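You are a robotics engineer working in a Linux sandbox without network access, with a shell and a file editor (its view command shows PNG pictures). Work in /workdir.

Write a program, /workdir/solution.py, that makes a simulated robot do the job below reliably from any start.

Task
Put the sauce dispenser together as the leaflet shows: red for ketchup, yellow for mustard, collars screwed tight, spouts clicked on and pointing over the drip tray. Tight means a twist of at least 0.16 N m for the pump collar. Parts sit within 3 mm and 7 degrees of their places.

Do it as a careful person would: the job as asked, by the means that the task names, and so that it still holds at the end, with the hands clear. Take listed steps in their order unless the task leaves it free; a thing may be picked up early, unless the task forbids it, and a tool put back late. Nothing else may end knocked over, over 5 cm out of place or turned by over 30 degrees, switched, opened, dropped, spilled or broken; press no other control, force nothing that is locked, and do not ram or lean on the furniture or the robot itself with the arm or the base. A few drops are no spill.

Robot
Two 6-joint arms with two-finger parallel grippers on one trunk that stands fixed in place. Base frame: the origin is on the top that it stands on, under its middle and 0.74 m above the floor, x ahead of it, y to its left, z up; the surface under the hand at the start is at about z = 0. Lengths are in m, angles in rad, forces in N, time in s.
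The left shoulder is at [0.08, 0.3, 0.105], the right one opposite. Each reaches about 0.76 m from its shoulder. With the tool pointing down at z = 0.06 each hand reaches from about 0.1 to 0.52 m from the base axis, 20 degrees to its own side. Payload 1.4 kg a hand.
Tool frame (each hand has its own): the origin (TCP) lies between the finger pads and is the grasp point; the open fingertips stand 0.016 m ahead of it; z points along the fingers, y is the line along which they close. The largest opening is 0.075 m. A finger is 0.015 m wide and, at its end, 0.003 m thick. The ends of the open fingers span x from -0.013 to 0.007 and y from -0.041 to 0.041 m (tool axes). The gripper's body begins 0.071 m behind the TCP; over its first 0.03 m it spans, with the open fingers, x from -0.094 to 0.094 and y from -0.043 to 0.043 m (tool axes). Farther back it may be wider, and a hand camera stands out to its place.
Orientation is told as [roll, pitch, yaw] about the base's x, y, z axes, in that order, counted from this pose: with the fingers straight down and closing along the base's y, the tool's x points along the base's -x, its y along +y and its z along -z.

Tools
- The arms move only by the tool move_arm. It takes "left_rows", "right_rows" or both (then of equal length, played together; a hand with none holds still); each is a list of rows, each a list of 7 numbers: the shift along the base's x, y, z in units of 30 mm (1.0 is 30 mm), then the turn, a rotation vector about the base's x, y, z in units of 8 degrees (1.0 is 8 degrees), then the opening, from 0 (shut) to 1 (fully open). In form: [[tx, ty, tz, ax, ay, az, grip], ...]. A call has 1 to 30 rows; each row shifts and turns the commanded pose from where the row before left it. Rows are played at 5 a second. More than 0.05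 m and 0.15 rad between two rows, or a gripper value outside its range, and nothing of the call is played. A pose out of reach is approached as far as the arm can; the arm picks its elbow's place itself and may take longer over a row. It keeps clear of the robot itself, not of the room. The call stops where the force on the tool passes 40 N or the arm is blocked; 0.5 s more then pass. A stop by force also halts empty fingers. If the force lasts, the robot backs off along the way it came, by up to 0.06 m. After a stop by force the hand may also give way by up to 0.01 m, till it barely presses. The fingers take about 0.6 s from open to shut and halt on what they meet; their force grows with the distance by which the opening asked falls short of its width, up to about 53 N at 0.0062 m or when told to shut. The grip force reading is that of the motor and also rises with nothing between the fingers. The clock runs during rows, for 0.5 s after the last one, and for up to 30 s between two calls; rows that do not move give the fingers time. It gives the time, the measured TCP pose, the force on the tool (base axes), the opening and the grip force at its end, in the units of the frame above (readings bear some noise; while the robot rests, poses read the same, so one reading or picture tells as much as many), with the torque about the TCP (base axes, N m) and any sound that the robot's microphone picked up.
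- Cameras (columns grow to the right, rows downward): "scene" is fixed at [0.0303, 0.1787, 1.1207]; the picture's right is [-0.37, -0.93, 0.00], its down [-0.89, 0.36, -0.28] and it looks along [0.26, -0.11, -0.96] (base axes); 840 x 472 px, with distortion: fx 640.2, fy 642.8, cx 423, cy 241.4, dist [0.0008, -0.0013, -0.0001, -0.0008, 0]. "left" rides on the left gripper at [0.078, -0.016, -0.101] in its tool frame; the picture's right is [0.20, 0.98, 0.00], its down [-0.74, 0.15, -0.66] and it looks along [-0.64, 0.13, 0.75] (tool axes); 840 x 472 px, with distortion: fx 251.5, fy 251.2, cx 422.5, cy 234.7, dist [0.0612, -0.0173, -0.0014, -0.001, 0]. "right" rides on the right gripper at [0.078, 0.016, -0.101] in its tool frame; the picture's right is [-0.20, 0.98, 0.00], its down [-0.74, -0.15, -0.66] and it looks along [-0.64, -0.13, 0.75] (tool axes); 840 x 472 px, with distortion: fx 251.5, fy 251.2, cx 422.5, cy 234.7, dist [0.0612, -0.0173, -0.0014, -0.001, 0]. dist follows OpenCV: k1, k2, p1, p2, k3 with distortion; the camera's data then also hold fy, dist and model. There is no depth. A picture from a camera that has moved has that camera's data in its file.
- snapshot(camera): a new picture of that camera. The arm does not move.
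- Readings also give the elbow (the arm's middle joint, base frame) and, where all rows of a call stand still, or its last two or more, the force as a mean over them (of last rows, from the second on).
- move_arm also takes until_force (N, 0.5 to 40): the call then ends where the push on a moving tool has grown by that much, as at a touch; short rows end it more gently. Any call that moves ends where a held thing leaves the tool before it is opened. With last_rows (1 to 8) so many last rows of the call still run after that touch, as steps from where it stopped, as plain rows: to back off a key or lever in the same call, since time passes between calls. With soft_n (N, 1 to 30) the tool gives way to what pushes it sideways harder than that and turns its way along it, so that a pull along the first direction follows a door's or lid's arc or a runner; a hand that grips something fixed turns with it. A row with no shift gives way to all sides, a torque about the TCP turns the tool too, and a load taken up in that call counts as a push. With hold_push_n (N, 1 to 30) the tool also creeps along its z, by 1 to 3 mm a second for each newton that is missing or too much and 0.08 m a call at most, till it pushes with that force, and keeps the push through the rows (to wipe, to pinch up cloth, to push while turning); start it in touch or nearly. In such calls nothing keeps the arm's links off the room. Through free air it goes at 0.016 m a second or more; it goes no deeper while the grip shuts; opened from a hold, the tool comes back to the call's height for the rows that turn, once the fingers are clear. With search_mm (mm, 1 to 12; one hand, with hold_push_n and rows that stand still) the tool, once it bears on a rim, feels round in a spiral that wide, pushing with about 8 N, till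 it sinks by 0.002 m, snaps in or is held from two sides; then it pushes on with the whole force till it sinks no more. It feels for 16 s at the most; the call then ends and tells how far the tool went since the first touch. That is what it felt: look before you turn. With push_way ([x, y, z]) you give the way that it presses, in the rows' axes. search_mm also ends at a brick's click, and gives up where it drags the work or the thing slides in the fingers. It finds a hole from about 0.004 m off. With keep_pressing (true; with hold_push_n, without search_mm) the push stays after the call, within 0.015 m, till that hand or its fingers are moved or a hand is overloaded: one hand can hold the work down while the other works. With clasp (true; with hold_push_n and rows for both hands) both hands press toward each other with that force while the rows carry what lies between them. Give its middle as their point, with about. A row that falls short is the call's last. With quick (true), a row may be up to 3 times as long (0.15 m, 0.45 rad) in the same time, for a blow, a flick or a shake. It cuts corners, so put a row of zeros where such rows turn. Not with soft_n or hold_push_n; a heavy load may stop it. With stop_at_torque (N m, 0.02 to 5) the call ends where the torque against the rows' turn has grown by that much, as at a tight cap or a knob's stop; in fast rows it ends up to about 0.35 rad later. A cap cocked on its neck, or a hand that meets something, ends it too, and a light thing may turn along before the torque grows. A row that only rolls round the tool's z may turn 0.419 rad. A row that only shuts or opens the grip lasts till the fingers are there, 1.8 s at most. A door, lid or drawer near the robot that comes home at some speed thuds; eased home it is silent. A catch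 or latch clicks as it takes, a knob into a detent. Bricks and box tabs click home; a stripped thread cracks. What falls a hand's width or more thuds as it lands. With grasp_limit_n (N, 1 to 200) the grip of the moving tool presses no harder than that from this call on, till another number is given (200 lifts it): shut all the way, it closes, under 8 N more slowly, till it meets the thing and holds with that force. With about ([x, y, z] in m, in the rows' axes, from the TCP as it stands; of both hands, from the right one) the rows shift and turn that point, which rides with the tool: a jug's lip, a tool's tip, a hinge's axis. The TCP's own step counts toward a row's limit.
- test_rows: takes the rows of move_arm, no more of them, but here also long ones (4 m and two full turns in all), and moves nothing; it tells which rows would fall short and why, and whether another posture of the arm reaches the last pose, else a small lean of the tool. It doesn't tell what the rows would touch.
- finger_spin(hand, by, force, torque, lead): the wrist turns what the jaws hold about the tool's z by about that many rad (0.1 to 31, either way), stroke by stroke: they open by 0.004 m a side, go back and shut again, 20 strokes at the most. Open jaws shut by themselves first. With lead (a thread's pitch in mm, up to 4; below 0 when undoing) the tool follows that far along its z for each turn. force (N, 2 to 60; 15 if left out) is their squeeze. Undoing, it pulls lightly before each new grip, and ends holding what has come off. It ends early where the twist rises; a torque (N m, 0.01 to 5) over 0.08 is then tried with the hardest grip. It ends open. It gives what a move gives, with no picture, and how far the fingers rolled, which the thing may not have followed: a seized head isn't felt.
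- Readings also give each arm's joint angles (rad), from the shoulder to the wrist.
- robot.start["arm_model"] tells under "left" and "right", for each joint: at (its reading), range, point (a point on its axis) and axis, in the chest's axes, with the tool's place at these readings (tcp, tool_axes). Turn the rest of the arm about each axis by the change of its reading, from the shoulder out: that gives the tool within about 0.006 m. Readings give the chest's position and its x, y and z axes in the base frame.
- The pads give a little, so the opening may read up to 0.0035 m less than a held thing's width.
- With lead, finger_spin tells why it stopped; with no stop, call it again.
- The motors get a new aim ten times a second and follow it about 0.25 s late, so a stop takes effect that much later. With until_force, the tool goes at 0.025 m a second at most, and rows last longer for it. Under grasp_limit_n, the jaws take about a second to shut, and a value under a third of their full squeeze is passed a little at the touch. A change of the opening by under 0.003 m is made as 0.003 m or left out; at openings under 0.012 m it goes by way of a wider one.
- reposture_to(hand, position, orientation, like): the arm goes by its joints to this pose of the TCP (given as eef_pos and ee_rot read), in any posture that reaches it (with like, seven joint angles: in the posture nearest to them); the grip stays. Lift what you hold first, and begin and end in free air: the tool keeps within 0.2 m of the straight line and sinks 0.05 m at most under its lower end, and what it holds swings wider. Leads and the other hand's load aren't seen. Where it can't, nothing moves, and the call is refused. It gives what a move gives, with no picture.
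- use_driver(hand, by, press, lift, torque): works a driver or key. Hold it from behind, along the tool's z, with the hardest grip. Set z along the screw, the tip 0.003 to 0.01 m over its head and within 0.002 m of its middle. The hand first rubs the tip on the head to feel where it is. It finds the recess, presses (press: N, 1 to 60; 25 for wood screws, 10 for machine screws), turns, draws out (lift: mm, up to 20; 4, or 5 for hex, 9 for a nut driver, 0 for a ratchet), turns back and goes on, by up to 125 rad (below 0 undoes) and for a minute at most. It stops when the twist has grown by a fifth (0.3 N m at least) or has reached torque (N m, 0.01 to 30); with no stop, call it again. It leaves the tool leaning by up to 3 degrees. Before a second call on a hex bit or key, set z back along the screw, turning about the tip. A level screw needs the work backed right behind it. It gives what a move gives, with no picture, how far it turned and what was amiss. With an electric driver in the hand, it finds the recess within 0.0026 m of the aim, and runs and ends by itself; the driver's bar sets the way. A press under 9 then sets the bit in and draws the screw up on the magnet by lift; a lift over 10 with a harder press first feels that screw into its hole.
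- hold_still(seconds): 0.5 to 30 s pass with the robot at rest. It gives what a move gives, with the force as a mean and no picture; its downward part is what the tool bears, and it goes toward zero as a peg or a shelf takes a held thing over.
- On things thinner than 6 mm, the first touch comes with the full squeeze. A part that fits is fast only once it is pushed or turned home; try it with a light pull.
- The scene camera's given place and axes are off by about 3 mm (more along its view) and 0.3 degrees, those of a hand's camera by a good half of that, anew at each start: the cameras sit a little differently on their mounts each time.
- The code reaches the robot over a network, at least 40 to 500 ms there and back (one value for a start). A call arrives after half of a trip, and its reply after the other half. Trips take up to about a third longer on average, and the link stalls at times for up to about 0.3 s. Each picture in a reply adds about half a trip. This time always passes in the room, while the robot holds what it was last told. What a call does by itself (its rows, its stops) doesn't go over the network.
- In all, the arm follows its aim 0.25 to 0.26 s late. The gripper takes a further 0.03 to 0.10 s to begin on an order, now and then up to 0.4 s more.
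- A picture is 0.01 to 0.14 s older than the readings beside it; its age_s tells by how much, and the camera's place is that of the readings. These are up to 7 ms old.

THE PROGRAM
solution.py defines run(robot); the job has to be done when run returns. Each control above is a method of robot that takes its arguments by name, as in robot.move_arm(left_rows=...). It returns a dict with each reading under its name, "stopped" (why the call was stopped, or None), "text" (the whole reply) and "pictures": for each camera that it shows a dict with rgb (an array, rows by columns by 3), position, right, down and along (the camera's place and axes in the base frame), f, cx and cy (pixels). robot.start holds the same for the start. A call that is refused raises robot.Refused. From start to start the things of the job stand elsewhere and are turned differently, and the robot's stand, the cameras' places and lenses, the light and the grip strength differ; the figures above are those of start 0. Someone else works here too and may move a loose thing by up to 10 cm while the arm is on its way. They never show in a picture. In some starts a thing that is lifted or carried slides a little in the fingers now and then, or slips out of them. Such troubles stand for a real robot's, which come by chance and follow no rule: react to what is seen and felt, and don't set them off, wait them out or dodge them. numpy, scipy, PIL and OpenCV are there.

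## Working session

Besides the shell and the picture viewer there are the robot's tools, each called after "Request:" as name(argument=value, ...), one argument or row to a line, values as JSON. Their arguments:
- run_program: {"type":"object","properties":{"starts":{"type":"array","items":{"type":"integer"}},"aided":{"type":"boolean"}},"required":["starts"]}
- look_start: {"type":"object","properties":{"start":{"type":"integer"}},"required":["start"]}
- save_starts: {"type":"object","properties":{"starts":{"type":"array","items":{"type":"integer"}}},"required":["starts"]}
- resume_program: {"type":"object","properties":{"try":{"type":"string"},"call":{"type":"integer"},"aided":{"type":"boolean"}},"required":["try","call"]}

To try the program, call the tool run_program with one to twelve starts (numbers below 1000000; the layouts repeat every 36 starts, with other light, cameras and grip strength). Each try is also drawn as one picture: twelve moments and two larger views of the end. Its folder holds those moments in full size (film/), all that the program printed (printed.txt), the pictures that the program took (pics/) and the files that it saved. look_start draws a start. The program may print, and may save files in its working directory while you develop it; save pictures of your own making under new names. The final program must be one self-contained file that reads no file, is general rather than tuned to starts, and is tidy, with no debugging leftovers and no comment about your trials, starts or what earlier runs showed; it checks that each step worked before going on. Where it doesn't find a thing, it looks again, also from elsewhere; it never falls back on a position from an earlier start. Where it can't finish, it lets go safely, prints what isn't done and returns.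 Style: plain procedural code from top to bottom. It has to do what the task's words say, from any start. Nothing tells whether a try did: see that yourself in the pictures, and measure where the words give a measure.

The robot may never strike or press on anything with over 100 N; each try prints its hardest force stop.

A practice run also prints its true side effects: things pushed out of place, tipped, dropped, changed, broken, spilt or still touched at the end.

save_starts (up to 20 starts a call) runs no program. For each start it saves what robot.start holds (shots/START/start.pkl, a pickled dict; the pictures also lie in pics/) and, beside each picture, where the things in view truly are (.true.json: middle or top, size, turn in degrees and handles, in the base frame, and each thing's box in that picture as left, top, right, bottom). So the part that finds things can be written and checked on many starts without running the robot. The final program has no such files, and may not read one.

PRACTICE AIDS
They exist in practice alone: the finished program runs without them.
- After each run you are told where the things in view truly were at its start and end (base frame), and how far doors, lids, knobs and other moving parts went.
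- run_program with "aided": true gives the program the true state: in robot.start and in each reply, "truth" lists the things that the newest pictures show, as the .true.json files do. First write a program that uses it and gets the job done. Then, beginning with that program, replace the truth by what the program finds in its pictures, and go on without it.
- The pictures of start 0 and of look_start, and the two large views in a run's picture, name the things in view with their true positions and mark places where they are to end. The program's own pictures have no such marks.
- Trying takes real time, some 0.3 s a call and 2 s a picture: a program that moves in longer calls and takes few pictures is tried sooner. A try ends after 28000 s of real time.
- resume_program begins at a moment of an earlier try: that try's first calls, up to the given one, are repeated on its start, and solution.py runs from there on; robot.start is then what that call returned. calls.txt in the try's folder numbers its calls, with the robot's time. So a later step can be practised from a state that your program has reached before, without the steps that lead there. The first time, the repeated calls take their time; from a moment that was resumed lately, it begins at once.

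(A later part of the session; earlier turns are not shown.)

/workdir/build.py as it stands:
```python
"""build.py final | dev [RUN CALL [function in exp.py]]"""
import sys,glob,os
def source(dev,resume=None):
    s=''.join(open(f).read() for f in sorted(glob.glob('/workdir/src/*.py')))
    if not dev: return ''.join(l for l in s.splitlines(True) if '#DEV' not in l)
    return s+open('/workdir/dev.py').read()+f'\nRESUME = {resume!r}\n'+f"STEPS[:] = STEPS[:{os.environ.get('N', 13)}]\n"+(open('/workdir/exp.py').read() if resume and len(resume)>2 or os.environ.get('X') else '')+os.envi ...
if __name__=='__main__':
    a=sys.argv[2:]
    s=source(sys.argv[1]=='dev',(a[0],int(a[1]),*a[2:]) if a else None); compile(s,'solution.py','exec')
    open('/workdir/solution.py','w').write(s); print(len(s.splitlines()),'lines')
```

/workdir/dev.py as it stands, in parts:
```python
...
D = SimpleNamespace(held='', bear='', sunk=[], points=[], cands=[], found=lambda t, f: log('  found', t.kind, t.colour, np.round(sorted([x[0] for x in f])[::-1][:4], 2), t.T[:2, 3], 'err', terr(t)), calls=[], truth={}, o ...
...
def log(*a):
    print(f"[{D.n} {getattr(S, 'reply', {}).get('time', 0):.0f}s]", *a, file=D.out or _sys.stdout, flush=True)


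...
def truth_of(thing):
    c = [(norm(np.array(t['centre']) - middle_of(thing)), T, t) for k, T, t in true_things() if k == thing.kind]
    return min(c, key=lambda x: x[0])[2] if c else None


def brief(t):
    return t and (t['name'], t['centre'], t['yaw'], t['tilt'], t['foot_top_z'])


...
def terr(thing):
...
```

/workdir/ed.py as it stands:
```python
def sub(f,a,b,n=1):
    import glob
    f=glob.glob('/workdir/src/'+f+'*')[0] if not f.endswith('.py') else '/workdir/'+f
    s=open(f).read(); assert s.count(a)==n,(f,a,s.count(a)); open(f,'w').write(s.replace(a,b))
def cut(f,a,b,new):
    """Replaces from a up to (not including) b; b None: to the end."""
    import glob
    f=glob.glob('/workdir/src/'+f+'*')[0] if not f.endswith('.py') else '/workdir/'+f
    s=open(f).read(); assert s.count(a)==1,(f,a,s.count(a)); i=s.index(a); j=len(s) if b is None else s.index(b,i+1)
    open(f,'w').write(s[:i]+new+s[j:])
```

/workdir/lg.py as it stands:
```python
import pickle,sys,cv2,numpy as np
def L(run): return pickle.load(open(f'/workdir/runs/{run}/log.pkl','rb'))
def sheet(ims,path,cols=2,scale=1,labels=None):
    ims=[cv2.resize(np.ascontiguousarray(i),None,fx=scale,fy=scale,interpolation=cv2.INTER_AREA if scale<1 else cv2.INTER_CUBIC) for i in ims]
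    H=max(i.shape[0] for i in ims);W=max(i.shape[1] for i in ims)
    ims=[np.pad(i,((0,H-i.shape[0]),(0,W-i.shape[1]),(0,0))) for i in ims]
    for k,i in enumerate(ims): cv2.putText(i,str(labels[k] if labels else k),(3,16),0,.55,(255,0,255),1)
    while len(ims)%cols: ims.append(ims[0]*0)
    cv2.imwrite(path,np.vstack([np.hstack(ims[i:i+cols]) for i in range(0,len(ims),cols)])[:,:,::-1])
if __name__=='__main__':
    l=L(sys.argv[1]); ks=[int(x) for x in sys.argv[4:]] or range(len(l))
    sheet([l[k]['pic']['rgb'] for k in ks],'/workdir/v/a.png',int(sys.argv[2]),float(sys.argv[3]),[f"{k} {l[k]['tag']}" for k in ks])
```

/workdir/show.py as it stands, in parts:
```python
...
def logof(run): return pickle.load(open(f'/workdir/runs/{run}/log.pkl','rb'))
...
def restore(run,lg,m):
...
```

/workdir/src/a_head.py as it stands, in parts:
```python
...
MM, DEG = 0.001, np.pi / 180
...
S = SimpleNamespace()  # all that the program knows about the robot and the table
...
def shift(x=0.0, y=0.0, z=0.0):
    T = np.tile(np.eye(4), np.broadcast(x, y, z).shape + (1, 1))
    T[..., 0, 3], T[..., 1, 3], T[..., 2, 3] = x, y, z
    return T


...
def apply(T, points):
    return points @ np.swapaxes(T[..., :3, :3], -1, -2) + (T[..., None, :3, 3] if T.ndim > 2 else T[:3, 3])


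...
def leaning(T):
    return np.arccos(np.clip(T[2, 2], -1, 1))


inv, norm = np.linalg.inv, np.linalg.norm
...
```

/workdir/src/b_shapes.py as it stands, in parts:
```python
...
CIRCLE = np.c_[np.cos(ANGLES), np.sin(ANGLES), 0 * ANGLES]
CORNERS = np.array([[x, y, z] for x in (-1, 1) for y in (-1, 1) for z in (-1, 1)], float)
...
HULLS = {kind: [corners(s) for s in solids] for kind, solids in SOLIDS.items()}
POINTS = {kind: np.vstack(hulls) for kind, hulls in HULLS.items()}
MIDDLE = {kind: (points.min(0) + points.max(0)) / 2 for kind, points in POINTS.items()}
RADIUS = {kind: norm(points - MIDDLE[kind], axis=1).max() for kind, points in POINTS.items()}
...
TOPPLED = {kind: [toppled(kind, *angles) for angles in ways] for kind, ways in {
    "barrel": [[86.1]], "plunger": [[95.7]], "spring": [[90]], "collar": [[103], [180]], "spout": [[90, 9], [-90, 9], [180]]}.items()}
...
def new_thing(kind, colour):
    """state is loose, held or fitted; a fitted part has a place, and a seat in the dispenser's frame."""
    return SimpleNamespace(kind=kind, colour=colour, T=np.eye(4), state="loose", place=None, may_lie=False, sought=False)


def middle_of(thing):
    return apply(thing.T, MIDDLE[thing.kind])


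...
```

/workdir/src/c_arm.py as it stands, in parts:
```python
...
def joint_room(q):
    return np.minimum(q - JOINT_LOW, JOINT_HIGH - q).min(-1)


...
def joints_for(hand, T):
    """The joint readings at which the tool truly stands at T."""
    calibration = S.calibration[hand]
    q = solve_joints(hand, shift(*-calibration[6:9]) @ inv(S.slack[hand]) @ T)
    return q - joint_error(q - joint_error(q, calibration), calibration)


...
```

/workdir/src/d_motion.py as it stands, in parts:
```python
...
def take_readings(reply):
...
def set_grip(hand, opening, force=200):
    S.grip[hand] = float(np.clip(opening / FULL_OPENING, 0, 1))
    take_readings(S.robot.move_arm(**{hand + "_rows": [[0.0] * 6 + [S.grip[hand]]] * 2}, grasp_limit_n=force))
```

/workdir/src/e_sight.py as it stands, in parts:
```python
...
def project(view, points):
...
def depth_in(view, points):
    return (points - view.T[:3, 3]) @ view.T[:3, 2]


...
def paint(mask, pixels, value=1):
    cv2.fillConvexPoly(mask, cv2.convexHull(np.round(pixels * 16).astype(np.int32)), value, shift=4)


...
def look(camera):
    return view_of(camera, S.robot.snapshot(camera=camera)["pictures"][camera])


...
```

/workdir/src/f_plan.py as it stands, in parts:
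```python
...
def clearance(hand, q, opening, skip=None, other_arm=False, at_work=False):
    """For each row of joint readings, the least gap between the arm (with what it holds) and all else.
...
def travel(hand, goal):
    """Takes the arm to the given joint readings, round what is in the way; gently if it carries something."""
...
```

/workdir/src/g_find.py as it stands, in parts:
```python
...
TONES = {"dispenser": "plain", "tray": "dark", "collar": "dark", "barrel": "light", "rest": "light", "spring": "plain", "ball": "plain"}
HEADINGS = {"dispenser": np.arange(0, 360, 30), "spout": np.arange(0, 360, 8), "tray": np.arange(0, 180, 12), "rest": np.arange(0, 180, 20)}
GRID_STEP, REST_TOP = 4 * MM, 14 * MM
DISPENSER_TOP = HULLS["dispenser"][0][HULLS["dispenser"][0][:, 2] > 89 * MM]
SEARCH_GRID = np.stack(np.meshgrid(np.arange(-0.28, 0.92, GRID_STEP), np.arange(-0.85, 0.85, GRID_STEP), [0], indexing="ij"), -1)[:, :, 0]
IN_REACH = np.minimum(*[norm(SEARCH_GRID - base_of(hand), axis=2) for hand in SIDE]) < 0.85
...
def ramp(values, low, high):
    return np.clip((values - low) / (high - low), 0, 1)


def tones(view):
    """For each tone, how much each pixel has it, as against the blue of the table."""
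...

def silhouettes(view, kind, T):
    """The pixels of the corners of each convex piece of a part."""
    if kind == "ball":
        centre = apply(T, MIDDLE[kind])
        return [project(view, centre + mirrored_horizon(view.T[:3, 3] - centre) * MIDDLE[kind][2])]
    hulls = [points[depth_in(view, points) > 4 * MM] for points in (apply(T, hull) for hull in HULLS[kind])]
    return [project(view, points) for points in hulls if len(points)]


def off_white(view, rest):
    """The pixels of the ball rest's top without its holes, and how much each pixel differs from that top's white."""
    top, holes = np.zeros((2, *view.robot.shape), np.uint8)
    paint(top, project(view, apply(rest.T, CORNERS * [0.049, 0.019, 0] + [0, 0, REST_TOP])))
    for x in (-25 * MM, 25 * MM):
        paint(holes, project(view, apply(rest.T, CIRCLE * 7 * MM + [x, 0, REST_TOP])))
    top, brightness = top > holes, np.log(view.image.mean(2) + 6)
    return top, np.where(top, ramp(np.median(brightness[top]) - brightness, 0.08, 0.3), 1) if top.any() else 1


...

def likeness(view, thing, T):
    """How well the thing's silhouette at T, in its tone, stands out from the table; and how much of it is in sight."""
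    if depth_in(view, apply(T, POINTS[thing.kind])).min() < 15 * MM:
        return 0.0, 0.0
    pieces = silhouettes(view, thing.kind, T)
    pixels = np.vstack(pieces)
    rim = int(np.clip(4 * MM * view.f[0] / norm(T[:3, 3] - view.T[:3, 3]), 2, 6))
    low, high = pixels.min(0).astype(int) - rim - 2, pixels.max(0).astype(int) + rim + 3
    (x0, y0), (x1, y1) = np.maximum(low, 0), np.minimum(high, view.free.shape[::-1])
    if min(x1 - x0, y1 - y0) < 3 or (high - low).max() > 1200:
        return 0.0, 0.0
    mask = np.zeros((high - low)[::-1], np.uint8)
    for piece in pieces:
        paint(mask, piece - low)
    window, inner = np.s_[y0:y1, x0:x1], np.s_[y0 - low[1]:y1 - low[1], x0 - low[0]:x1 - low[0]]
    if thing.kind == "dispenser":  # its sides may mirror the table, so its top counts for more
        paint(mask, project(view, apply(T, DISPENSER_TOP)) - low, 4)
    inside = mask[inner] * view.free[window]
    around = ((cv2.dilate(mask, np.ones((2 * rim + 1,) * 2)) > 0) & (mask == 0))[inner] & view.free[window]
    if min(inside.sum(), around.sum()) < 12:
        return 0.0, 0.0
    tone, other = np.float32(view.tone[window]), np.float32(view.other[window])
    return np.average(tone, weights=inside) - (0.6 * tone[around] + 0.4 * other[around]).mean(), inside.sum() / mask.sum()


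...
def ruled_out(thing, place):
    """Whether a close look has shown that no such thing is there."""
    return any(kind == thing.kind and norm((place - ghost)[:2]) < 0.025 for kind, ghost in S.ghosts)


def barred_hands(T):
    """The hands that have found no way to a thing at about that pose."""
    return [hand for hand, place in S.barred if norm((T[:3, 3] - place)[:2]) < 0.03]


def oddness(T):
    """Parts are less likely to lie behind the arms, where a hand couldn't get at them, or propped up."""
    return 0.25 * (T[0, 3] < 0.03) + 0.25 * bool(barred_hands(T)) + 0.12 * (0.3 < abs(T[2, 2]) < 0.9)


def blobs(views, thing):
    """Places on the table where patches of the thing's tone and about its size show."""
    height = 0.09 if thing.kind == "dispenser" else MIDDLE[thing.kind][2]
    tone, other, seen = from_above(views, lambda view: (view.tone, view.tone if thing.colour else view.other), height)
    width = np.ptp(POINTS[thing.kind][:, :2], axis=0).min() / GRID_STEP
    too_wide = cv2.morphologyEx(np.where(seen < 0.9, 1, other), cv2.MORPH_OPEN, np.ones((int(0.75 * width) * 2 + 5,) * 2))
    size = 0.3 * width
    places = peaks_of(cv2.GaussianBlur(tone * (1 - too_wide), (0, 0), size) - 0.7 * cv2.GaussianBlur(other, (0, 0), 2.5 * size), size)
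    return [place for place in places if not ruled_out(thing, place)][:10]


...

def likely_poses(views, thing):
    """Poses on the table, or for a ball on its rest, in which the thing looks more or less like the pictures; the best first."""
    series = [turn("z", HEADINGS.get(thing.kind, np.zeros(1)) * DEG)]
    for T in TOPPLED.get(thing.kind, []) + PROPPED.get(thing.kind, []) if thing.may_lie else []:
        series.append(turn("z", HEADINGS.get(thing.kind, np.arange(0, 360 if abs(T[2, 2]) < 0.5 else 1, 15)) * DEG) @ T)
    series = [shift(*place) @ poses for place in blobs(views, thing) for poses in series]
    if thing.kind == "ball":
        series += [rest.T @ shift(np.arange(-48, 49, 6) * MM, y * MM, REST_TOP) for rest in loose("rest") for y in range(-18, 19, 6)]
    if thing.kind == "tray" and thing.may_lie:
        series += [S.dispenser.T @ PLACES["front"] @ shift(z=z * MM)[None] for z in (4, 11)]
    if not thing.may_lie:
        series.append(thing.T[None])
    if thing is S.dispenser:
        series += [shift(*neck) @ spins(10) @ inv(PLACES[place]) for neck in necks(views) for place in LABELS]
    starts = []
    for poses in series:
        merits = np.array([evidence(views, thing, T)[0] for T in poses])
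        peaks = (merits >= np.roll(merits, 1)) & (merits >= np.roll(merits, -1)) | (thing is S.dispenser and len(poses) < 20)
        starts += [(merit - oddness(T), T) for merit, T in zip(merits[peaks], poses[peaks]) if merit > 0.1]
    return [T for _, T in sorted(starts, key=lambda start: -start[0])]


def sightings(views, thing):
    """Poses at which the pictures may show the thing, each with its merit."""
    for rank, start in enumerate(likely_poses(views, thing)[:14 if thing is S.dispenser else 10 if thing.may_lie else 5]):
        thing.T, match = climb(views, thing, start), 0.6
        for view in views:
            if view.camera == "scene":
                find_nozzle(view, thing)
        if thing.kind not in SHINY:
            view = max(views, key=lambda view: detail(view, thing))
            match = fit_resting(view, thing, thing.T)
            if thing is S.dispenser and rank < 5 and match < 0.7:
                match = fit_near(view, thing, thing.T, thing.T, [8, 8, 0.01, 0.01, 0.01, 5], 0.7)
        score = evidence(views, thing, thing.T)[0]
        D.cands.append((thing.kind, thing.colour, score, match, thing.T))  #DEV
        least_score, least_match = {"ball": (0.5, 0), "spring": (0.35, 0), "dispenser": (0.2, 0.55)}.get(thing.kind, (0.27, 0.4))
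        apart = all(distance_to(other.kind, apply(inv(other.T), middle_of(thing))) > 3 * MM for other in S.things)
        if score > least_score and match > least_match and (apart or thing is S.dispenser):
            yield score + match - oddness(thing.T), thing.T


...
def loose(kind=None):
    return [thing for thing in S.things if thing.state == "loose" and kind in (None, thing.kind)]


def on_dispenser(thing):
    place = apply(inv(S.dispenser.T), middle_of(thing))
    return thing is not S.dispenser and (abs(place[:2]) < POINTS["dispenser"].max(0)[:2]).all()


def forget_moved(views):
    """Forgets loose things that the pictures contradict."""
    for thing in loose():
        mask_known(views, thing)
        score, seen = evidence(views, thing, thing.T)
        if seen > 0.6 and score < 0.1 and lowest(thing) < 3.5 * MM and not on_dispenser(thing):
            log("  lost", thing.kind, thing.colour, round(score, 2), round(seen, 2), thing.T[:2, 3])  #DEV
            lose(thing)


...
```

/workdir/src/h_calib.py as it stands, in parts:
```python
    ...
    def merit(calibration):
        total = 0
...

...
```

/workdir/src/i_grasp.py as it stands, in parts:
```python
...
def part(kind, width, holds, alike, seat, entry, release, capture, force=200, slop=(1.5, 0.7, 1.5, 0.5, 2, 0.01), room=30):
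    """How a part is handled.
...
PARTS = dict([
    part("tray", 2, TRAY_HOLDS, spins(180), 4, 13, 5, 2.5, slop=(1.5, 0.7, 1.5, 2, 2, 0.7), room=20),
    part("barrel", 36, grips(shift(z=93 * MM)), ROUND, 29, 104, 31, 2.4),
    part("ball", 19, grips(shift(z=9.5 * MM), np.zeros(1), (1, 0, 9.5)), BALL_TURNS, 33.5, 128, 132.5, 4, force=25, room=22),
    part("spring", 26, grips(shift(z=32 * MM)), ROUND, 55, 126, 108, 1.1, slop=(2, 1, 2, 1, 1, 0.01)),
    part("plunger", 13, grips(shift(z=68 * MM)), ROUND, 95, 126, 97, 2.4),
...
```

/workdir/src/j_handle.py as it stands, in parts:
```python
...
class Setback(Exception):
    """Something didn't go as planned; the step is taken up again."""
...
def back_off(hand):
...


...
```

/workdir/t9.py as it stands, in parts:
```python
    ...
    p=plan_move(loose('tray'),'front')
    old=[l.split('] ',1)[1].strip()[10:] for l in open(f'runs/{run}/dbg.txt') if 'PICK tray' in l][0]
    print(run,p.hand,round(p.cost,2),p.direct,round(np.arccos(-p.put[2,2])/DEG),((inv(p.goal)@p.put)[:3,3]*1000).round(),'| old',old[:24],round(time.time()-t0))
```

```bash
cd /workdir && cat show.py | head -70; cat t4.py; grep -n "DROP\|lies\|RESULT" runs/054_start154/dbg.txt runs/054_start155/dbg.txt runs/054_start157/dbg.txt runs/054_start158/dbg.txt | grep -B2 FAILED | cut -c1-220
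```

```text
"""show.py RUN [-s scale] [-c cols] [-z x0,y0,x1,y1] [-r] idx...   (no idx: list)"""
import sys,pickle,glob,argparse
import build
from lg import sheet
exec(compile(build.source(True),'sol','exec'))
def logof(run): return pickle.load(open(f'/workdir/runs/{run}/log.pkl','rb'))
import functools,os
@functools.lru_cache(None)
def files_of(run):
    fs=sorted((f for f in glob.glob(f'/workdir/runs/{run}/pics/*.png') if int(os.path.basename(f).split('_')[0])>0),key=lambda f:int(os.path.basename(f).split('_')[0]))
    ns=[p['rgb'] for c in logof(run)['calls'][1:] if isinstance(c[2],dict) for p in (c[2].get('pictures') or {}).values()]
    return dict(zip(ns[::-1],fs[::-1]))
def rgb_of(run,n,cam): return cv2.imread(files_of(run)[n] if n else f'/workdir/runs/{run}/pics/000_{cam}.png')[:,:,::-1].copy()
class RS:
    def __init__(s,start): s.start=start
def restore(run,lg,m):
    begin(RS(lg.get('first') or lg['calls'][0][2]))
    S.missing=[]; D.truth=m['truth']
    S.things,S.q,S.opening,S.calibration=m['things'],dict(m['q']),m['opening'],m['calibration']
    vars(S).update(m.get('extra',{}))
    S.dispenser=next((t for t in S.things if t.kind=='dispenser'),None)
    rgb=rgb_of(run,m['n'],m['camera'])
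    v=SimpleNamespace(camera=m['camera'],T=m['T'],f=m['f'],centre=m['centre'],dist=m['dist'],rgb=rgb,tones=None,n=m['n'],image=cv2.GaussianBlur(rgb.astype(np.float32),(0,0),.6))
    v.q=S.q.get(m['camera']); v.robot=np.unpackbits(m['robot']).reshape(rgb.shape[:2])>0 if 'robot' in m else robot_mask(v)
    return v
def overlay(v,sc=1,robot=True,dots=True,gain=1.0):
    im=cv2.resize(np.clip(v.rgb*gain,0,255).astype(np.uint8),None,fx=sc,fy=sc,interpolation=cv2.INTER_CUBIC)
    if robot:
        cs,_=cv2.findContours(cv2.resize(v.robot.astype(np.uint8),None,fx=sc,fy=sc,interpolation=0),cv2.RETR_LIST,cv2.CHAIN_APPROX_NONE); cv2.drawContours(im,cs,-1,(255,0,255),1)
    for t in S.things if dots else []:
        e=edge_terms(v,t,t.T[:3,3],2)
        if e:
            for u in e.pixels: cv2.circle(im,tuple(np.round((u+.5)*sc-.5).astype(int)),0 if sc<2.5 else 1,(0,255,0) if t.state!='held' else (0,255,255),-1)
    return im
def crop(run,n,kind,size=520,gain=1.3,dots=True,k=1.1,v=None,t=None):
    if v is None:
        lg=logof(run); m=[m for m in lg['views'] if m['n']==n][-1]; v=restore(run,lg,m)
    if t is None: t=min((t for t in S.things if t.kind==kind),key=lambda t:norm(middle_of(t)-apply(v.T,np.array([0,0,.13]))))
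    p=middle_of(t); d=(p-v.T[:3,3])@v.T[:3,2]; u=project(v,p); sc=size/2/(RADIUS[t.kind]/d*v.f[0]*k)
    im=cv2.warpAffine(np.clip(v.rgb*float(gain),0,255).astype(np.uint8),np.array([[sc,0,size/2-sc*u[0]],[0,sc,size/2-sc*u[1]]]),(size,size),flags=cv2.INTER_CUBIC)
    for t in S.things if dots else []:
        e=edge_terms(v,t,t.T[:3,3],2)
        for w in e.pixels if e else []: cv2.circle(im,tuple(np.round((w-u)*sc+size/2).astype(int)),1,(0,255,0),-1)
    return im
if __name__=='__main__':
    ap=argparse.ArgumentParser();ap.add_argument('run');ap.add_argument('idx',nargs='*',type=int);ap.add_argument('-s',type=float,default=1);ap.add_argument('-c',type=int,default=2)
    ap.add_argument('-z');ap.add_argument('-r',action='store_true');ap.add_argument('-p',action='store_true');ap.add_argument('-g',type=float,default=1.0);a=ap.parse_args()
    lg=logof(a.run)
    if not a.idx: print(' '.join(f"{m['n']}:{m['tag']}" for m in lg['views'])); sys.exit()
    ims=[];labels=[]
    for n in a.idx:
        m=[m for m in lg['views'] if m['n']==n][-1]
        im=overlay(restore(a.run,lg,m),a.s,a.r,not a.p,a.g)
        if a.z: x0,y0,x1,y1=[int(int(x)*a.s) for x in a.z.split(',')]; im=im[y0:y1,x0:x1]
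        ims.append(im);labels.append(f"{n} {m['tag']}")
    sheet(ims,'/workdir/v/a.png',a.c,1,labels)
from show import *
import show
def state_at(run,n):
    lg=logof(run); m=[m for m in lg['views'] if m['n']<=n][-1]; v=restore(run,lg,m)
    st=([p for p in lg['points'] if p[0]<=n] or lg['points'][:1])[-1][2]; set_room(np.unpackbits(st['room']).reshape(MAP_SIZE)>0)
    for h in SIDE: S.held[h]=next((t for t in S.things if t.state=='held'),None) if m['held'][h] else None
    S.failed=[]
    return v,lg
if __name__=='__main__':
  for n in (117,152):
    v,lg=state_at('040_start43',n); hand='left'; t=S.held[hand]
    print(n,S.q, t.T[:3,3], clearance(hand,S.q[hand][None],S.opening[hand],other_arm=True))
    for spot in list(free_spots(t))[:60]:
        c,tool=ways_to_hold(hand,t,spot,LIFT,inv(t.in_hand)[None])
        if np.isfinite(c[0]):
            q=joints_for(hand,shift(z=LIFT)@tool[0]); 
            print(spot[:2,3],round(heading(spot)/DEG),c.round(1),q.round(2),(clearance(hand,q[None],S.opening[hand],other_arm=True)/MM).round(),(clearance(hand,q[None],S.opening[hand])/MM).round(),find_path(hand,q) is not None)
runs/054_start154/dbg.txt:140:[439 728s] DROP spring [0.263 0.015 0.226]
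runs/054_start154/dbg.txt:142:[443 732s]   lies ('pump spring', [0.299, 0.013, 0.103], -93.0, 90, [0.086, 0.121])
runs/054_start154/dbg.txt:215:[2859 5917s] RESULT spring FAILED 2414
--
runs/054_start155/dbg.txt:145:[600 1242s] DROP spring [0.328 0.066 0.144]
runs/054_start155/dbg.txt:146:[604 1246s]   lies ('pump spring', [0.33, 0.067, 0.11], -111.0, 0, [0.09, 0.13])
runs/054_start155/dbg.txt:184:[1291 2823s] RESULT spring FAILED 685
--
runs/054_start157/dbg.txt:115:[357 621s] DROP spout [0.322 0.141 0.165]
runs/054_start157/dbg.txt:116:[361 625s]   lies ('pump spout', [0.355, 0.139, 0.105], 80.0, 0, [0.09, 0.12])
runs/054_start157/dbg.txt:189:[2776 6163s] RESULT spout FAILED 2413
--
runs/054_start158/dbg.txt:298:[792 1678s] DROP plunger [0.4   0.001 0.186]
runs/054_start158/dbg.txt:299:[796 1683s]   lies ('pump plunger', [0.413, 0.027, 0.13], -73.0, 0, [0.09, 0.17])
runs/054_start158/dbg.txt:308:[1441 3390s] RESULT plunger FAILED 643
```

```bash
cd /workdir && cat dev.py; sed -n 150,251p src/e_sight.py
```

```text
# ================================================================ DEV
import sys as _sys, pickle as _pickle, copy as _copy, time as _time, traceback as _tb, os as _os
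np.set_printoptions(precision=3, suppress=True, linewidth=200)
D = SimpleNamespace(held='', bear='', sunk=[], points=[], cands=[], found=lambda t, f: log('  found', t.kind, t.colour, np.round(sorted([x[0] for x in f])[::-1][:4], 2), t.T[:2, 3], 'err', terr(t)), calls=[], truth={}, out=None, views=[], n=0, t0=_time.process_time())
KIND = {'sauce dispenser': 'dispenser', 'drip tray': 'tray', 'pump barrel': 'barrel', 'valve ball': 'ball', 'pump spring': 'spring',
        'pump plunger': 'plunger', 'pump collar': 'collar', 'pump spout': 'spout', 'ball rest': 'rest'}


def log(*a):
    print(f"[{D.n} {getattr(S, 'reply', {}).get('time', 0):.0f}s]", *a, file=D.out or _sys.stdout, flush=True)


class Rec:
    def __init__(self, robot):
        self.r, self.start, self.Refused = robot, robot.start, robot.Refused
        D.calls.append(('start', {}, robot.start))
        D.truth = robot.start.get('truth')

    def __getattr__(self, name):
        def call(**kw):
            try:
                r = getattr(self.r, name)(**kw)
            except self.Refused as e:
                log('REFUSED', name, e); D.calls.append((name, kw, str(e)))
                raise
            D.n += 1
            std = ('time', 'left_', 'right_', 'chest', 'stops so far', 'left joints', 'right joints', 'truth')
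            note = ' | '.join(l for l in r['text'].split('\n') if not l.startswith(std))
            if name != 'snapshot' and (note or r['stopped']):
                log('  NOTE', name, r['stopped'], note[:400])
            if r.get('truth') and name == 'snapshot':
                D.truth = r['truth']
            slim = dict(r)
            if r.get('pictures'):
                slim['pictures'] = {c: {k: (v if k != 'rgb' else D.n) for k, v in p.items()} for c, p in r['pictures'].items()}
            D.calls.append((name, kw, slim))
            return r
        return call


def true_things(truth=None):
    out = []
    for t in truth or D.truth or []:
        if t['name'] in KIND:
            k = KIND[t['name']]
            T = shift(*t['centre'][:2], t['foot_top_z'][0]) @ turn('z', t['yaw'] * DEG)
            out.append((k, T @ shift(y=0.035) if k == 'spout' else T, t))
    return out


def truth_of(thing):
    c = [(norm(np.array(t['centre']) - middle_of(thing)), T, t) for k, T, t in true_things() if k == thing.kind]
    return min(c, key=lambda x: x[0])[2] if c else None


def brief(t):
    return t and (t['name'], t['centre'], t['yaw'], t['tilt'], t['foot_top_z'])


def mark(tag, view):
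    """Keeps the program's belief at a picture, for drawing it later."""
    D.views.append(dict(tag=tag, n=view.n, camera=view.camera, T=view.T.copy(), f=view.f, centre=view.centre, dist=view.dist,
                        things=_copy.deepcopy(S.things), q=dict(S.q), opening=dict(S.opening), calibration=dict(S.calibration),
                        robot=np.packbits(view.robot), truth=D.truth, grip=dict(S.grip), held={h: bool(t) for h, t in S.held.items()},
                        extra={k: _copy.deepcopy(getattr(S, k)) for k in ('scene_error', 'slack')}))


def terr(thing):
    t = truth_of(thing)
    if not t:
        return None
    e = (middle_of(thing) - t['centre']) / MM
    if thing.kind in HEADINGS:
        period = 360 if thing.kind in ('spout', 'dispenser') else 180
        e = np.r_[e, (heading(thing.T) / DEG - t['yaw'] + period / 2) % period - period / 2]
    return e.round(1)


def rel_err(thing):
    e, d = terr(thing), terr(S.dispenser)
    return None if e is None or d is None else ((e[:3] - d[:3]).round(1), truth_of(thing)['tilt'])


def checkpoint(steps):
    state = {k: v for k, v in vars(S).items() if k not in ('robot', 'reply')}
    state['room'] = np.packbits(S.room == 0)
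    D.points.append((D.n, list(steps), _copy.deepcopy(state)))
    dump()


def dump():
    _pickle.dump(dict(calls=D.calls, views=D.views, points=D.points, first=getattr(D, 'first', None)), open('log.pkl', 'wb'))


_run = run


def run(robot):
    D.out = open('dbg.txt', 'w')
    robot = Rec(robot)
    try:
        if RESUME:
            resumed(robot, *RESUME)
        else:
            _run(robot)
    except Exception:
        log(_tb.format_exc())
        print(_tb.format_exc()[-600:])
    log('cpu', round(_time.process_time() - D.t0), 'rss', __import__('resource').getrusage(0).ru_maxrss // 1000)
    dump()


def resume(robot, run, n):
    """Takes up the state that an earlier try had at its checkpoint at call n."""
    lg = _pickle.load(open(f'/workdir/runs/{run}/log.pkl', 'rb'))
    D.first = lg.get('first') or lg['calls'][0][2]
    at, steps, state = [p for p in lg['points'] if p[0] <= n][-1]
    S.failed, S.thuds, S.barred = [], 0, []
    vars(S).update(state)
    for t in S.things + S.missing:
        vars(t).setdefault('sought', False)
    set_room(np.unpackbits(state['room']).reshape(MAP_SIZE) > 0)
    D.n, S.robot = n, robot
    take_readings(robot.start)
    if at != n:
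        S.command, S.synced = dict(S.q), dict.fromkeys(SIDE, False)
        S.grip = {h: min(1, S.opening[h] / FULL_OPENING) for h in SIDE}
    return steps


def resumed(robot, run, n, then=None):
    steps = resume(robot, run, n)
    if then:
        return globals()[then](steps)
    while steps and carry_out(*steps[0]):
        steps.pop(0)
        checkpoint(steps)
    for hand in SIDE:
        park(hand)
    print('left', steps)
        seen &= sharp_edges(thing.kind, local, steps, eye)
    seen[seen] = ~hides(thing.kind, local[seen], eye)
    seen[seen] = ~in_the_way(view, points[seen], thing)
    if seen.sum() < 8:
        return None
    points, pixels, normals = points[seen], pixels[seen], normals[seen]
    pull = np.stack([((project(view, points + 1e-5 * e) - pixels) * normals).sum(1) / 1e-5 for e in np.eye(3)], 1)
    offsets, strength = edge_offsets(view, pixels, normals, reach, thing.kind in SHINY)
    return SimpleNamespace(J=np.c_[pull, np.cross(points - pivot, pull)], offsets=offsets, strength=strength,
                           points=points, pixels=pixels, normals=normals, spacing=np.minimum(length[seen] / 3, 1))


def all_edges(view, things, pivot, reach):
    found = [terms for terms in (edge_terms(view, thing, pivot, reach) for thing in things) if terms]
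    return found and SimpleNamespace(**{name: np.concatenate([getattr(t, name) for t in found]) for name in vars(found[0])})


def edge_scorer(view, things):
    """The things' visible edge points, and a function that rates pixels for them by the edges that the picture has near there."""
    terms = all_edges(view, things, np.zeros(3), 2)
    if not terms:
        return np.zeros((0, 3)), lambda pixels: pixels.sum((-1, -2))
    dx, dy = (cv2.Sobel(view.image, -1, *d) / 8 for d in ((1, 0), (0, 1)))
    maps = [cv2.GaussianBlur(np.minimum(norm(dx * np.cos(a) + dy * np.sin(a), axis=2), 8), (0, 0), 3) for a in np.arange(4) * np.pi / 4]
    maps = np.array([m - across for m, across in zip(maps, maps[2:] + maps[:2])]) * ~view.robot
    bins = np.round(np.arctan2(terms.normals[::2, 1], terms.normals[::2, 0]) * 4 / np.pi).astype(int) % 4

    def rate(pixels):
        x, y = np.moveaxis(np.clip(pixels, 0, np.array(maps.shape[:0:-1]) - 1).astype(int), -1, 0)
        return maps[bins, y, x] @ terms.spacing[::2]

    return terms.points[::2], rate


def confirmed(found):
    """The share of the expected edges that the picture shows."""
    return sum(t.spacing @ ((abs(t.offsets) < 0.9) & (t.strength > 2.5)) for t in found) / (1 + sum(t.spacing.sum() for t in found))


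def robust(terms, residuals, reach):
    return terms.spacing * np.minimum(terms.strength / 8, 1) ** 2 / 0.6 ** 2 / (1 + (residuals / (0.35 * reach)) ** 2) ** 2


def refine(view, things, frame, doubt, start=np.zeros(6), reaches=(5, 3, 2, 2)):
    """The motion that lays the things, moved as one, over the picture's edges.

    doubt is the spread of its shift (mm) and turn (degrees) in the frame's axes, about the
    frame's origin. Also gives the share of the expected edges that the picture then confirms.
    """
    axes = np.kron(np.eye(2), frame[:3, :3])
    swell = SWELL.get(things[0].kind, 0.25)
    belief = block_diag(axes @ np.diag(np.multiply(doubt, [MM] * 3 + [DEG] * 3) ** -2) @ axes.T, swell ** -2)
    moved, x, match = SimpleNamespace(**vars(view)), np.array(start), 0.0
    for reach in reaches:
        moved.T = frame @ inv(nudged(frame, x)) @ view.T
        terms = all_edges(moved, things, frame[:3, 3], reach)
        if not terms:
            break
        J, step = np.c_[terms.J, np.ones(len(terms.J))], np.zeros(7)
        for _ in range(4):
            weighted = J.T * robust(terms, terms.offsets - J @ step, reach) * TRUST
            step = np.linalg.solve(weighted @ J + belief, weighted @ terms.offsets - belief @ np.r_[x, 0])
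        terms.offsets -= np.clip(step[6], -2 * swell, 2 * swell)
        x, match = x + step[:6], confirmed([terms])
    return nudged(frame, x) @ inv(frame), match


def likely_starts(view, things, frame, doubt):
    """Of many motions within about twice the doubt, some unlike ones that lay the things over edges."""
    points, rate = edge_scorer(view, things)
    spread = np.where(np.greater(doubt, 1), doubt, 0) * ([2 * MM] * 3 + [2 * DEG] * 3)
    steps = np.random.default_rng(0).normal(size=(4000, 6)) * spread @ np.kron(np.eye(2), frame[:3, :3].T)

    def pixels_after(steps):
        return project(view, points + steps[:, None, :3] + np.cross(steps[:, None, 3:], points - frame[:3, 3]))

    merits = np.concatenate([rate(pixels_after(some)) for some in np.split(steps, 20)])
    steps = steps[np.argsort(-merits)[:150 if len(points) else 0]]
    pixels, chosen = pixels_after(steps), []
    for k in range(len(steps)):
        if len(chosen) < 8 and all(norm(pixels[k] - pixels[other], axis=1).mean() > 5 for other in chosen):
            chosen.append(k)
    return steps[chosen]


def refit(view, things, frame, doubt, start, enough=0.65, reaches=(7, 4, 2, 2)):
    """refine(), but where the fit is poor it is tried again from other starts."""
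    fits = [refine(view, things, frame, doubt, start, reaches)]
    if fits[0][1] < enough:
        fits += [refine(view, things, frame, np.multiply(doubt, 2), other, reaches) for other in likely_starts(view, things, frame, doubt)]
        log("    refit", things[0].kind, np.round([fit[1] for fit in fits], 2))  #DEV
    best = max(fits, key=lambda fit: fit[1])
    return best if best[1] > fits[0][1] + 0.05 else fits[0]


def fit_near(view, thing, nominal, frame, doubt, enough=0.55):
    """Fits the thing to the picture, from where it is believed to be and drawn toward the nominal pose."""
    start = difference(thing.T @ inv(nominal) @ frame, frame)
    thing.T = nominal
    motion, match = refit(view, [thing], frame, doubt, start, enough)
    thing.T = motion @ nominal
    return match
```

```bash
cd /workdir && cat > e.py <<'EOF'
from ed import *
sub('g_', '''GRID_STEP, REST_TOP = 4 * MM, 14 * MM
DISPENSER_TOP = HULLS["dispenser"][0][HULLS["dispenser"][0][:, 2] > 89 * MM]
''', '''GRID_STEP, REST_TOP, DECK = 4 * MM, 14 * MM, 90 * MM
DISPENSER_TOP = HULLS["dispenser"][0][HULLS["dispenser"][0][:, 2] > DECK - MM]
LIGHT_TOPS = {"rest": [CORNERS * [0.049, 0.019, 0] + [0, 0, REST_TOP]] + [CIRCLE * 7 * MM + [x, 0, REST_TOP] for x in (-0.025, 0.025)],
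              "dispenser": [DISPENSER_TOP, *HULLS["dispenser"][2:4]]}  # each with its holes or necks
''')
sub('g_', '''def silhouettes(view, kind, T):
    """The pixels of the corners of each convex piece of a part."""''', '''def silhouettes(view, kind, T, hulls=HULLS):
    """The pixels of the corners of each convex piece of a part."""''')
sub('g_', '''    hulls = [points[depth_in(view, points) > 4 * MM] for points in (apply(T, hull) for hull in HULLS[kind])]
    return [project(view, points) for points in hulls if len(points)]
''', '''    pieces = [points[depth_in(view, points) > 4 * MM] for points in (apply(T, hull) for hull in hulls[kind])]
    return [project(view, points) for points in pieces if len(points)]
''')
cut('g_', 'def off_white(view, rest):', 'def likeness(', '''def off_white(view, base):
    """The pixels of the light top of the ball rest or the dispenser, and how much each pixel differs from that top."""
    top = np.zeros(view.robot.shape, np.uint8)
    for k, pixels in enumerate(silhouettes(view, base.kind, base.T, LIGHT_TOPS)):
        paint(top, pixels, int(k == 0))
    top, brightness = (top > 0) & ~view.robot, np.log(view.image.mean(2) + 6)
    darker = np.median(brightness[top]) - brightness if top.any() else 0
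    unlike = ramp(abs(darker) if base is S.dispenser else darker, 0.08, 0.3) + tones(view)["red"] + tones(view)["yellow"]
    return top, np.where(top, np.minimum(unlike, 1), 1)


def mask_known(views, sought=None, floor=0):
    """Marks as free the pixels that show neither the robot nor a known thing.

    What the sought thing may lie on is like the table: for a ball, its rest; for a lost tray, the dispenser's ledge; the deck.
    """
    base = "dispenser" if floor else "rest" if sought and sought.kind == "ball" else None
    for view in views:
        mask, unlike = view.robot.astype(np.uint8), None
        for thing in sorted(S.things, key=lambda thing: thing.kind != base):
            if thing is not sought and depth_in(view, middle_of(thing)) > 15 * MM - RADIUS[thing.kind]:
                for k, pixels in enumerate(silhouettes(view, thing.kind, thing.T)):
                    if not (k == 1 and thing is S.dispenser and sought and sought.kind == "tray" and sought.may_lie):
                        paint(mask, pixels)
                if thing.kind == base:
                    top, unlike = off_white(view, thing)
                    mask[top] = 0
        view.free = cv2.dilate(mask, np.ones((3, 3))) == 0
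        view.tone, view.other = (tones(view)[name] for name in ((sought.colour or TONES[sought.kind]) if sought else "other", "other"))
        if unlike is not None:
            view.tone, view.other = np.float16(view.tone * unlike), np.float16(view.other * unlike)


''')
sub('g_', '''    """Parts are less likely to lie behind the arms, where a hand couldn't get at them, or propped up."""
    return 0.25 * (T[0, 3] < 0.03) + 0.25 * bool(barred_hands(T)) + 0.12 * (0.3 < abs(T[2, 2]) < 0.9)
''', '''    """Parts are less likely to lie behind the arms, where a hand couldn't get at them, propped up, or on the dispenser."""
    return 0.25 * (T[0, 3] < 0.03) + 0.25 * bool(barred_hands(T)) + 0.12 * (0.3 < abs(T[2, 2]) < 0.9) + 0.15 * (T[2, 3] > DECK - MM)


def over_dispenser(place):
    return (abs(apply(inv(S.dispenser.T), place)[:2]) < POINTS["dispenser"].max(0)[:2]).all()
''')
sub('g_', '''def blobs(views, thing):
    """Places on the table where patches of the thing's tone and about its size show."""
    height = 0.09 if thing.kind == "dispenser" else MIDDLE[thing.kind][2]
''', '''def blobs(views, thing, floor):
    """Places on the table or the deck where patches of the thing's tone and about its size show."""
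    height = DECK if thing.kind == "dispenser" else floor + MIDDLE[thing.kind][2]
''')
sub('g_', '''    return [place for place in places if not ruled_out(thing, place)][:10]''',
 '''    return [place + [0, 0, floor] for place in places if not ruled_out(thing, place) and (not floor or over_dispenser(place))][:10]''')
sub('g_', '''def likely_poses(views, thing):
    """Poses on the table, or for a ball on its rest, in which the thing looks more or less like the pictures; the best first."""''',
'''def likely_poses(views, thing, floor):
    """Poses at the floor's height, or for a ball on its rest, in which the thing looks somewhat like the pictures; the best first."""''')
sub('g_', 'for place in blobs(views, thing) for', 'for place in blobs(views, thing, floor) for')
sub('g_', '''def sightings(views, thing):
    """Poses at which the pictures may show the thing, each with its merit."""
    for rank, start in enumerate(likely_poses(views, thing)[:''', '''def sightings(views, thing, floor):
    """Poses at which the pictures may show the thing, each with its merit."""
    mask_known(views, thing, floor)
    for rank, start in enumerate(likely_poses(views, thing, floor)[:''')
sub('g_', '''    place = apply(inv(S.dispenser.T), middle_of(thing))
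    return thing is not S.dispenser and (abs(place[:2]) < POINTS["dispenser"].max(0)[:2]).all()
''', '''    return thing is not S.dispenser and over_dispenser(middle_of(thing))
''')
sub('g_', '''    mask_known(views, thing)
    before, found = thing.T, [sighting for sighting in sightings(views, thing) if sighting[0] > least_merit]
    thing.T =''', '''    before, found = thing.T, []
    for floor in (0, DECK) if thing.may_lie and thing.kind in TOPPLED and loose("dispenser") else (0,):
        if all(merit < 1.2 for merit, _ in found):
            found += [sighting for sighting in sightings(views, thing, floor) if sighting[0] > least_merit]
    thing.T =''')
EOF
python3 e.py && grep -n "def paint" -A8 src/e_sight.py; grep -n "sightings\|likely_poses\|blobs(" src/*.py; python3 show.py 054_start157 | tr ' ' '\n' | awk -F: '$1>361 && $1<460' | tr '\n' ' '; sed -n 116,126p runs/054_start157/dbg.txt | cut -c1-200; sed -n 142,150p runs/054_start154/dbg.txt | cut -c1-200
```

```text
38:def paint(mask, pixels, value=1):
39-    cv2.fillConvexPoly(mask, cv2.convexHull(np.round(pixels * 16).astype(np.int32)), value, shift=4)
40-
41-
42-def robot_mask(view):
43-    """The pixels that the robot may cover."""
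44-    mask = np.zeros(view.image.shape[:2], np.uint8)
45-    groups = [(TRUNK_BALLS[:, :3], TRUNK_BALLS[:, 3])]
46-    for hand in SIDE:
src/g_find.py:167:def blobs(views, thing, floor):
src/g_find.py:195:def likely_poses(views, thing, floor):
src/g_find.py:200:    series = [shift(*place) @ poses for place in blobs(views, thing, floor) for poses in series]
src/g_find.py:217:def sightings(views, thing, floor):
src/g_find.py:220:    for rank, start in enumerate(likely_poses(views, thing, floor)[:14 if thing is S.dispenser else 10 if thing.may_lie else 5]):
src/g_find.py:295:            found += [sighting for sighting in sightings(views, thing, floor) if sighting[0] > least_merit]
368:scene 373:scene 378:around 383:around 388:around 393:around 398:around 403:around 408:around 413:around 416:around 419:around 424:around 427:around 433:around 437:around 442:around 448:scene 453:scene [361 625s]   lies ('pump spout', [0.355, 0.139, 0.105], 80.0, 0, [0.09, 0.12])
[442 795s]   found spout yellow [0.99 0.9  0.86 0.86] [ 0.716 -0.446] err [ 391.  -568.8  -90.  -141.9]
[442 795s] SETBACK no hand can reach the spout
[518 976s]   found spout yellow [0.6  0.56 0.52] [ 0.716 -0.447] err [ 390.6 -569.6  -90.  -141.4]
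[518 976s] SETBACK no hand can reach the spout
[594 1156s]   found spout yellow [0.65 0.63 0.59 0.57] [ 0.716 -0.446] err [ 390.9 -569.3  -90.  -141.6]
[594 1156s] SETBACK no hand can reach the spout
[670 1330s]   found spout yellow [0.59 0.58] [ 0.716 -0.446] err [ 390.9 -569.2  -90.  -141.6]
[670 1330s] SETBACK no hand can reach the spout
[670 1330s] SETBACK no hand can bring the spout to its place
[746 1507s]   found spout yellow [0.66 0.65 0.63 0.53] [ 0.717 -0.447] err [ 390.9 -568.5  -90.  -138.6]
[443 732s]   lies ('pump spring', [0.299, 0.013, 0.103], -93.0, 90, [0.086, 0.121])
[484 801s]   found spring None [1.01 1.01] [ 0.417 -0.007] err [124.3  -0.9 -90.3]
[484 801s] SETBACK no hand can reach the spring
[512 862s]   found spring None [1.01] [0.422 0.037] err [123.  24. -83.]
[512 862s] SETBACK no hand can reach the spring
[588 1024s]   found spring None [0.82 0.81 0.81] [0.422 0.037] err [123.  24. -83.]
[588 1024s] SETBACK no hand can reach the spring
[663 1187s]   found spring None [0.82 0.81 0.8 ] [0.422 0.036] err [123.  23. -83.]
[663 1187s] SETBACK no hand can reach the spring
```

```bash
cd /workdir && cat > t17.py <<'EOF'
from show import *
import re, time
def case(run, n0, kind):
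    lg=logof(run); ms=[m for m in lg['views'] if m['n']>n0 and m['tag'] in('scene','around')]
    first=[m for m in ms if m['tag']=='scene'][0]['n']; ms=[m for m in ms if m['n']>=first]
    use=ms[:2]
    for m in ms[2:]:
        if m['tag']!='around': break
        use.append(m)
    views=[restore(run,lg,m) for m in use]
    things=[t for t in logof(run)['views'] if t['n']==use[0]['n']][-1]['things']; S.things=things; S.dispenser=next(t for t in things if t.kind=='dispenser')
    colour=None
    if kind in('spout','plunger'): colour=next(c for c in ('red','yellow') if not any(t.kind==kind and t.colour==c for t in things))
    t=new_thing(kind,colour); t.may_lie=True; D.truth=use[0]['truth']
    for k in sorted({min(5,len(views)),len(views)}):
      out=[]
      for floor in (0,DECK):
        t0=time.time(); f=sorted(sightings(views[:k],t,floor),key=lambda s:-s[0])
        if f: t.T=f[0][1]
        out.append(f"{'deck' if floor else 'table'} {np.round([x[0] for x in f[:2]],2)} {terr(t) if f else ''} lean {leaning(t.T)/DEG:.0f} {time.time()-t0:.0f}s")
      print(run,n0,kind,k,' | '.join(out),flush=True)
if len(sys.argv)>1:
  for run in sys.argv[1:]:
    for l in open(f'runs/{run}/dbg.txt'):
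        m=re.match(r'\[(\d+) \d+s\]   lies \(.pump (\w+)',l)
        if m:
            try: case(run,int(m.group(1)),m.group(2))
            except Exception as e: print(run,m.group(1),'error',repr(e))
else:
  for a in [('054_start157',361,'spout'),('054_start154',443,'spring'),('054_start155',604,'spring'),('054_start158',796,'plunger')]: case(*a)
EOF
(timeout 280 python3 t17.py 2>&1 | grep -v refit) & (timeout 280 python3 t17.py 054_start159 054_start160 054_start156 2>&1 | grep -v refit > /tmp/o2); wait; cat /tmp/o2
```

```text
054_start157 361 spout 5 table []  lean 90 2s | deck [1.08 1.07] [-1.8 -2.5 -0.   0. ] lean 0 2s
054_start157 361 spout 17 table []  lean 0 6s | deck [1.08 1.06] [-1.8 -2.5 -0.   0. ] lean 0 4s
054_start154 443 spring 5 table []  lean 90 1s | deck []  lean 0 1s
054_start154 443 spring 8 table [1.01 1.01] [124.3  -0.9 -90.3] lean 90 1s | deck [0.8] [-4.3 -0.2 -0.3] lean 90 1s
054_start155 604 spring 5 table []  lean 90 1s | deck []  lean 0 0s
054_start155 604 spring 17 table []  lean 90 2s | deck []  lean 90 2s
054_start158 796 plunger 5 table []  lean 114 1s | deck [1.31 0.54] [-1.9  1.7 -0. ] lean 0 1s
054_start158 796 plunger 17 table []  lean 114 3s | deck [1.28 0.78] [-2.   1.7  0. ] lean 0 2s
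054_start159 89 barrel 5 table [1.54 1.54] [-1.8  2.2  0.1] lean 86 1s | deck [0.69 0.43] [-189.1  -42.1  117.5] lean 0 2s
054_start159 136 barrel 5 table [1.23 1.03] [ 0.1  0.8 -3.9] lean 86 1s | deck []  lean 114 1s
054_start159 265 spout 5 table [1.35 0.97] [-1.5 -0.2 -0.3  0.4] lean 90 4s | deck []  lean 90 0s
054_start159 407 spout 5 table [1.42 1.42] [-4.5 -0.6  0.   0.2] lean 180 3s | deck []  lean 180 0s
054_start159 802 plunger 5 table []  lean 114 1s | deck []  lean 114 0s
054_start159 802 plunger 17 table []  lean 114 2s | deck []  lean 114 1s
054_start160 89 barrel 5 table [1.4 0.7] [ 2.9  0.7 -0.5] lean 0 2s | deck []  lean 0 0s
054_start160 135 barrel 5 table []  lean 0 0s | deck []  lean 0 0s
054_start160 135 barrel 8 table [1.49 0.93] [-0.9 -1.5  0.1] lean 86 2s | deck []  lean 114 1s
054_start160 248 spout 5 table [1.32 1.32] [0.4 0.8 0.  0.3] lean 0 3s | deck []  lean 0 0s
054_start160 295 spout 5 table [1.36 0.97] [ 1.6 -1.3 -0.3  0.8] lean 90 3s | deck []  lean 90 0s
054_start160 473 collar 5 table [1.47 1.13] [-0.3 -1.7 -0. ] lean 0 1s | deck []  lean 0 0s
054_start160 518 collar 5 table [1.5  1.16] [-0.6 -2.3 -0. ] lean 0 1s | deck []  lean 0 0s
054_start156 88 barrel 5 table [0.95 0.87] [-40.7 -22.9  -7.9] lean 86 1s | deck []  lean 114 0s
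054_start156 88 barrel 17 table [0.82 0.79] [-4.9 11.6 -7.9] lean 86 4s | deck []  lean 86 1s
054_start156 189 barrel 5 table [0.86 0.71] [163.7  25.5 -27.9] lean 86 2s | deck []  lean 114 0s
054_start156 189 barrel 17 table [0.79 0.68] [ 2.  -6.2  8.1] lean 114 3s | deck []  lean 114 1s
054_start156 509 spout 5 table [1.38 1.38] [-1.1  2.1  0.  -0.5] lean 180 3s | deck []  lean 180 0s
054_start156 1059 spring 5 table []  lean 0 1s | deck []  lean 0 0s
054_start156 1059 spring 17 table []  lean 90 2s | deck []  lean 90 1s
```

```bash
cd /workdir && cat >> exp.py <<'EOF'


def deck_drop(choices):
    real_fit, state = fit, {}

    def hooked(hand, place):
        thing = S.held[hand]
        rng = state.setdefault('rng', np.random.default_rng(int(abs(S.home['left'].sum()) * 1e6)))
        if 'kind' not in state:
            state['kind'] = str(rng.choice(choices))
        if thing.kind == state['kind'] and place == 'yellow' and not state.get('done'):
            state['done'] = True
            S.slack[hand] = np.eye(4); take_readings(S.reply)
            x, y = rng.uniform(-0.008, 0.008), rng.uniform(0.015, 0.05)
            for z in (0.11, 0.125, 0.14, 0.16, 0.18, 0.2):
                q = joints_for(hand, S.dispenser.T @ shift(x, y, z) @ S.plan.aside @ inv(thing.in_hand))
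                if joint_room(q) > 0.02 and clearance(hand, q[None], PARTS[thing.kind].wide)[0] > 0.004 and travel(hand, q):
                    break
            log('DROP', thing.kind, thing.T[:3, 3])
            set_grip(hand, PARTS[thing.kind].wide); S.robot.hold_still(seconds=1)
            back_off(hand); set_grip(hand, 0)
            look('scene'); log('  lies', brief(truth_of(thing)))
            raise Setback('dropped for a test')
        real_fit(hand, place)
    return hooked
EOF
X="fit=deck_drop(['barrel','spring','plunger','collar','spout','spout'])" python3 build.py dev && grep -n "def joint_room" -A4 src/*.py
```

```text
2904 lines
src/c_arm.py:48:def joint_room(q):
src/c_arm.py-49-    return np.minimum(q - JOINT_LOW, JOINT_HIGH - q).min(-1)
src/c_arm.py-50-
src/c_arm.py-51-
src/c_arm.py-52-def joint_error(q, calibration):
```

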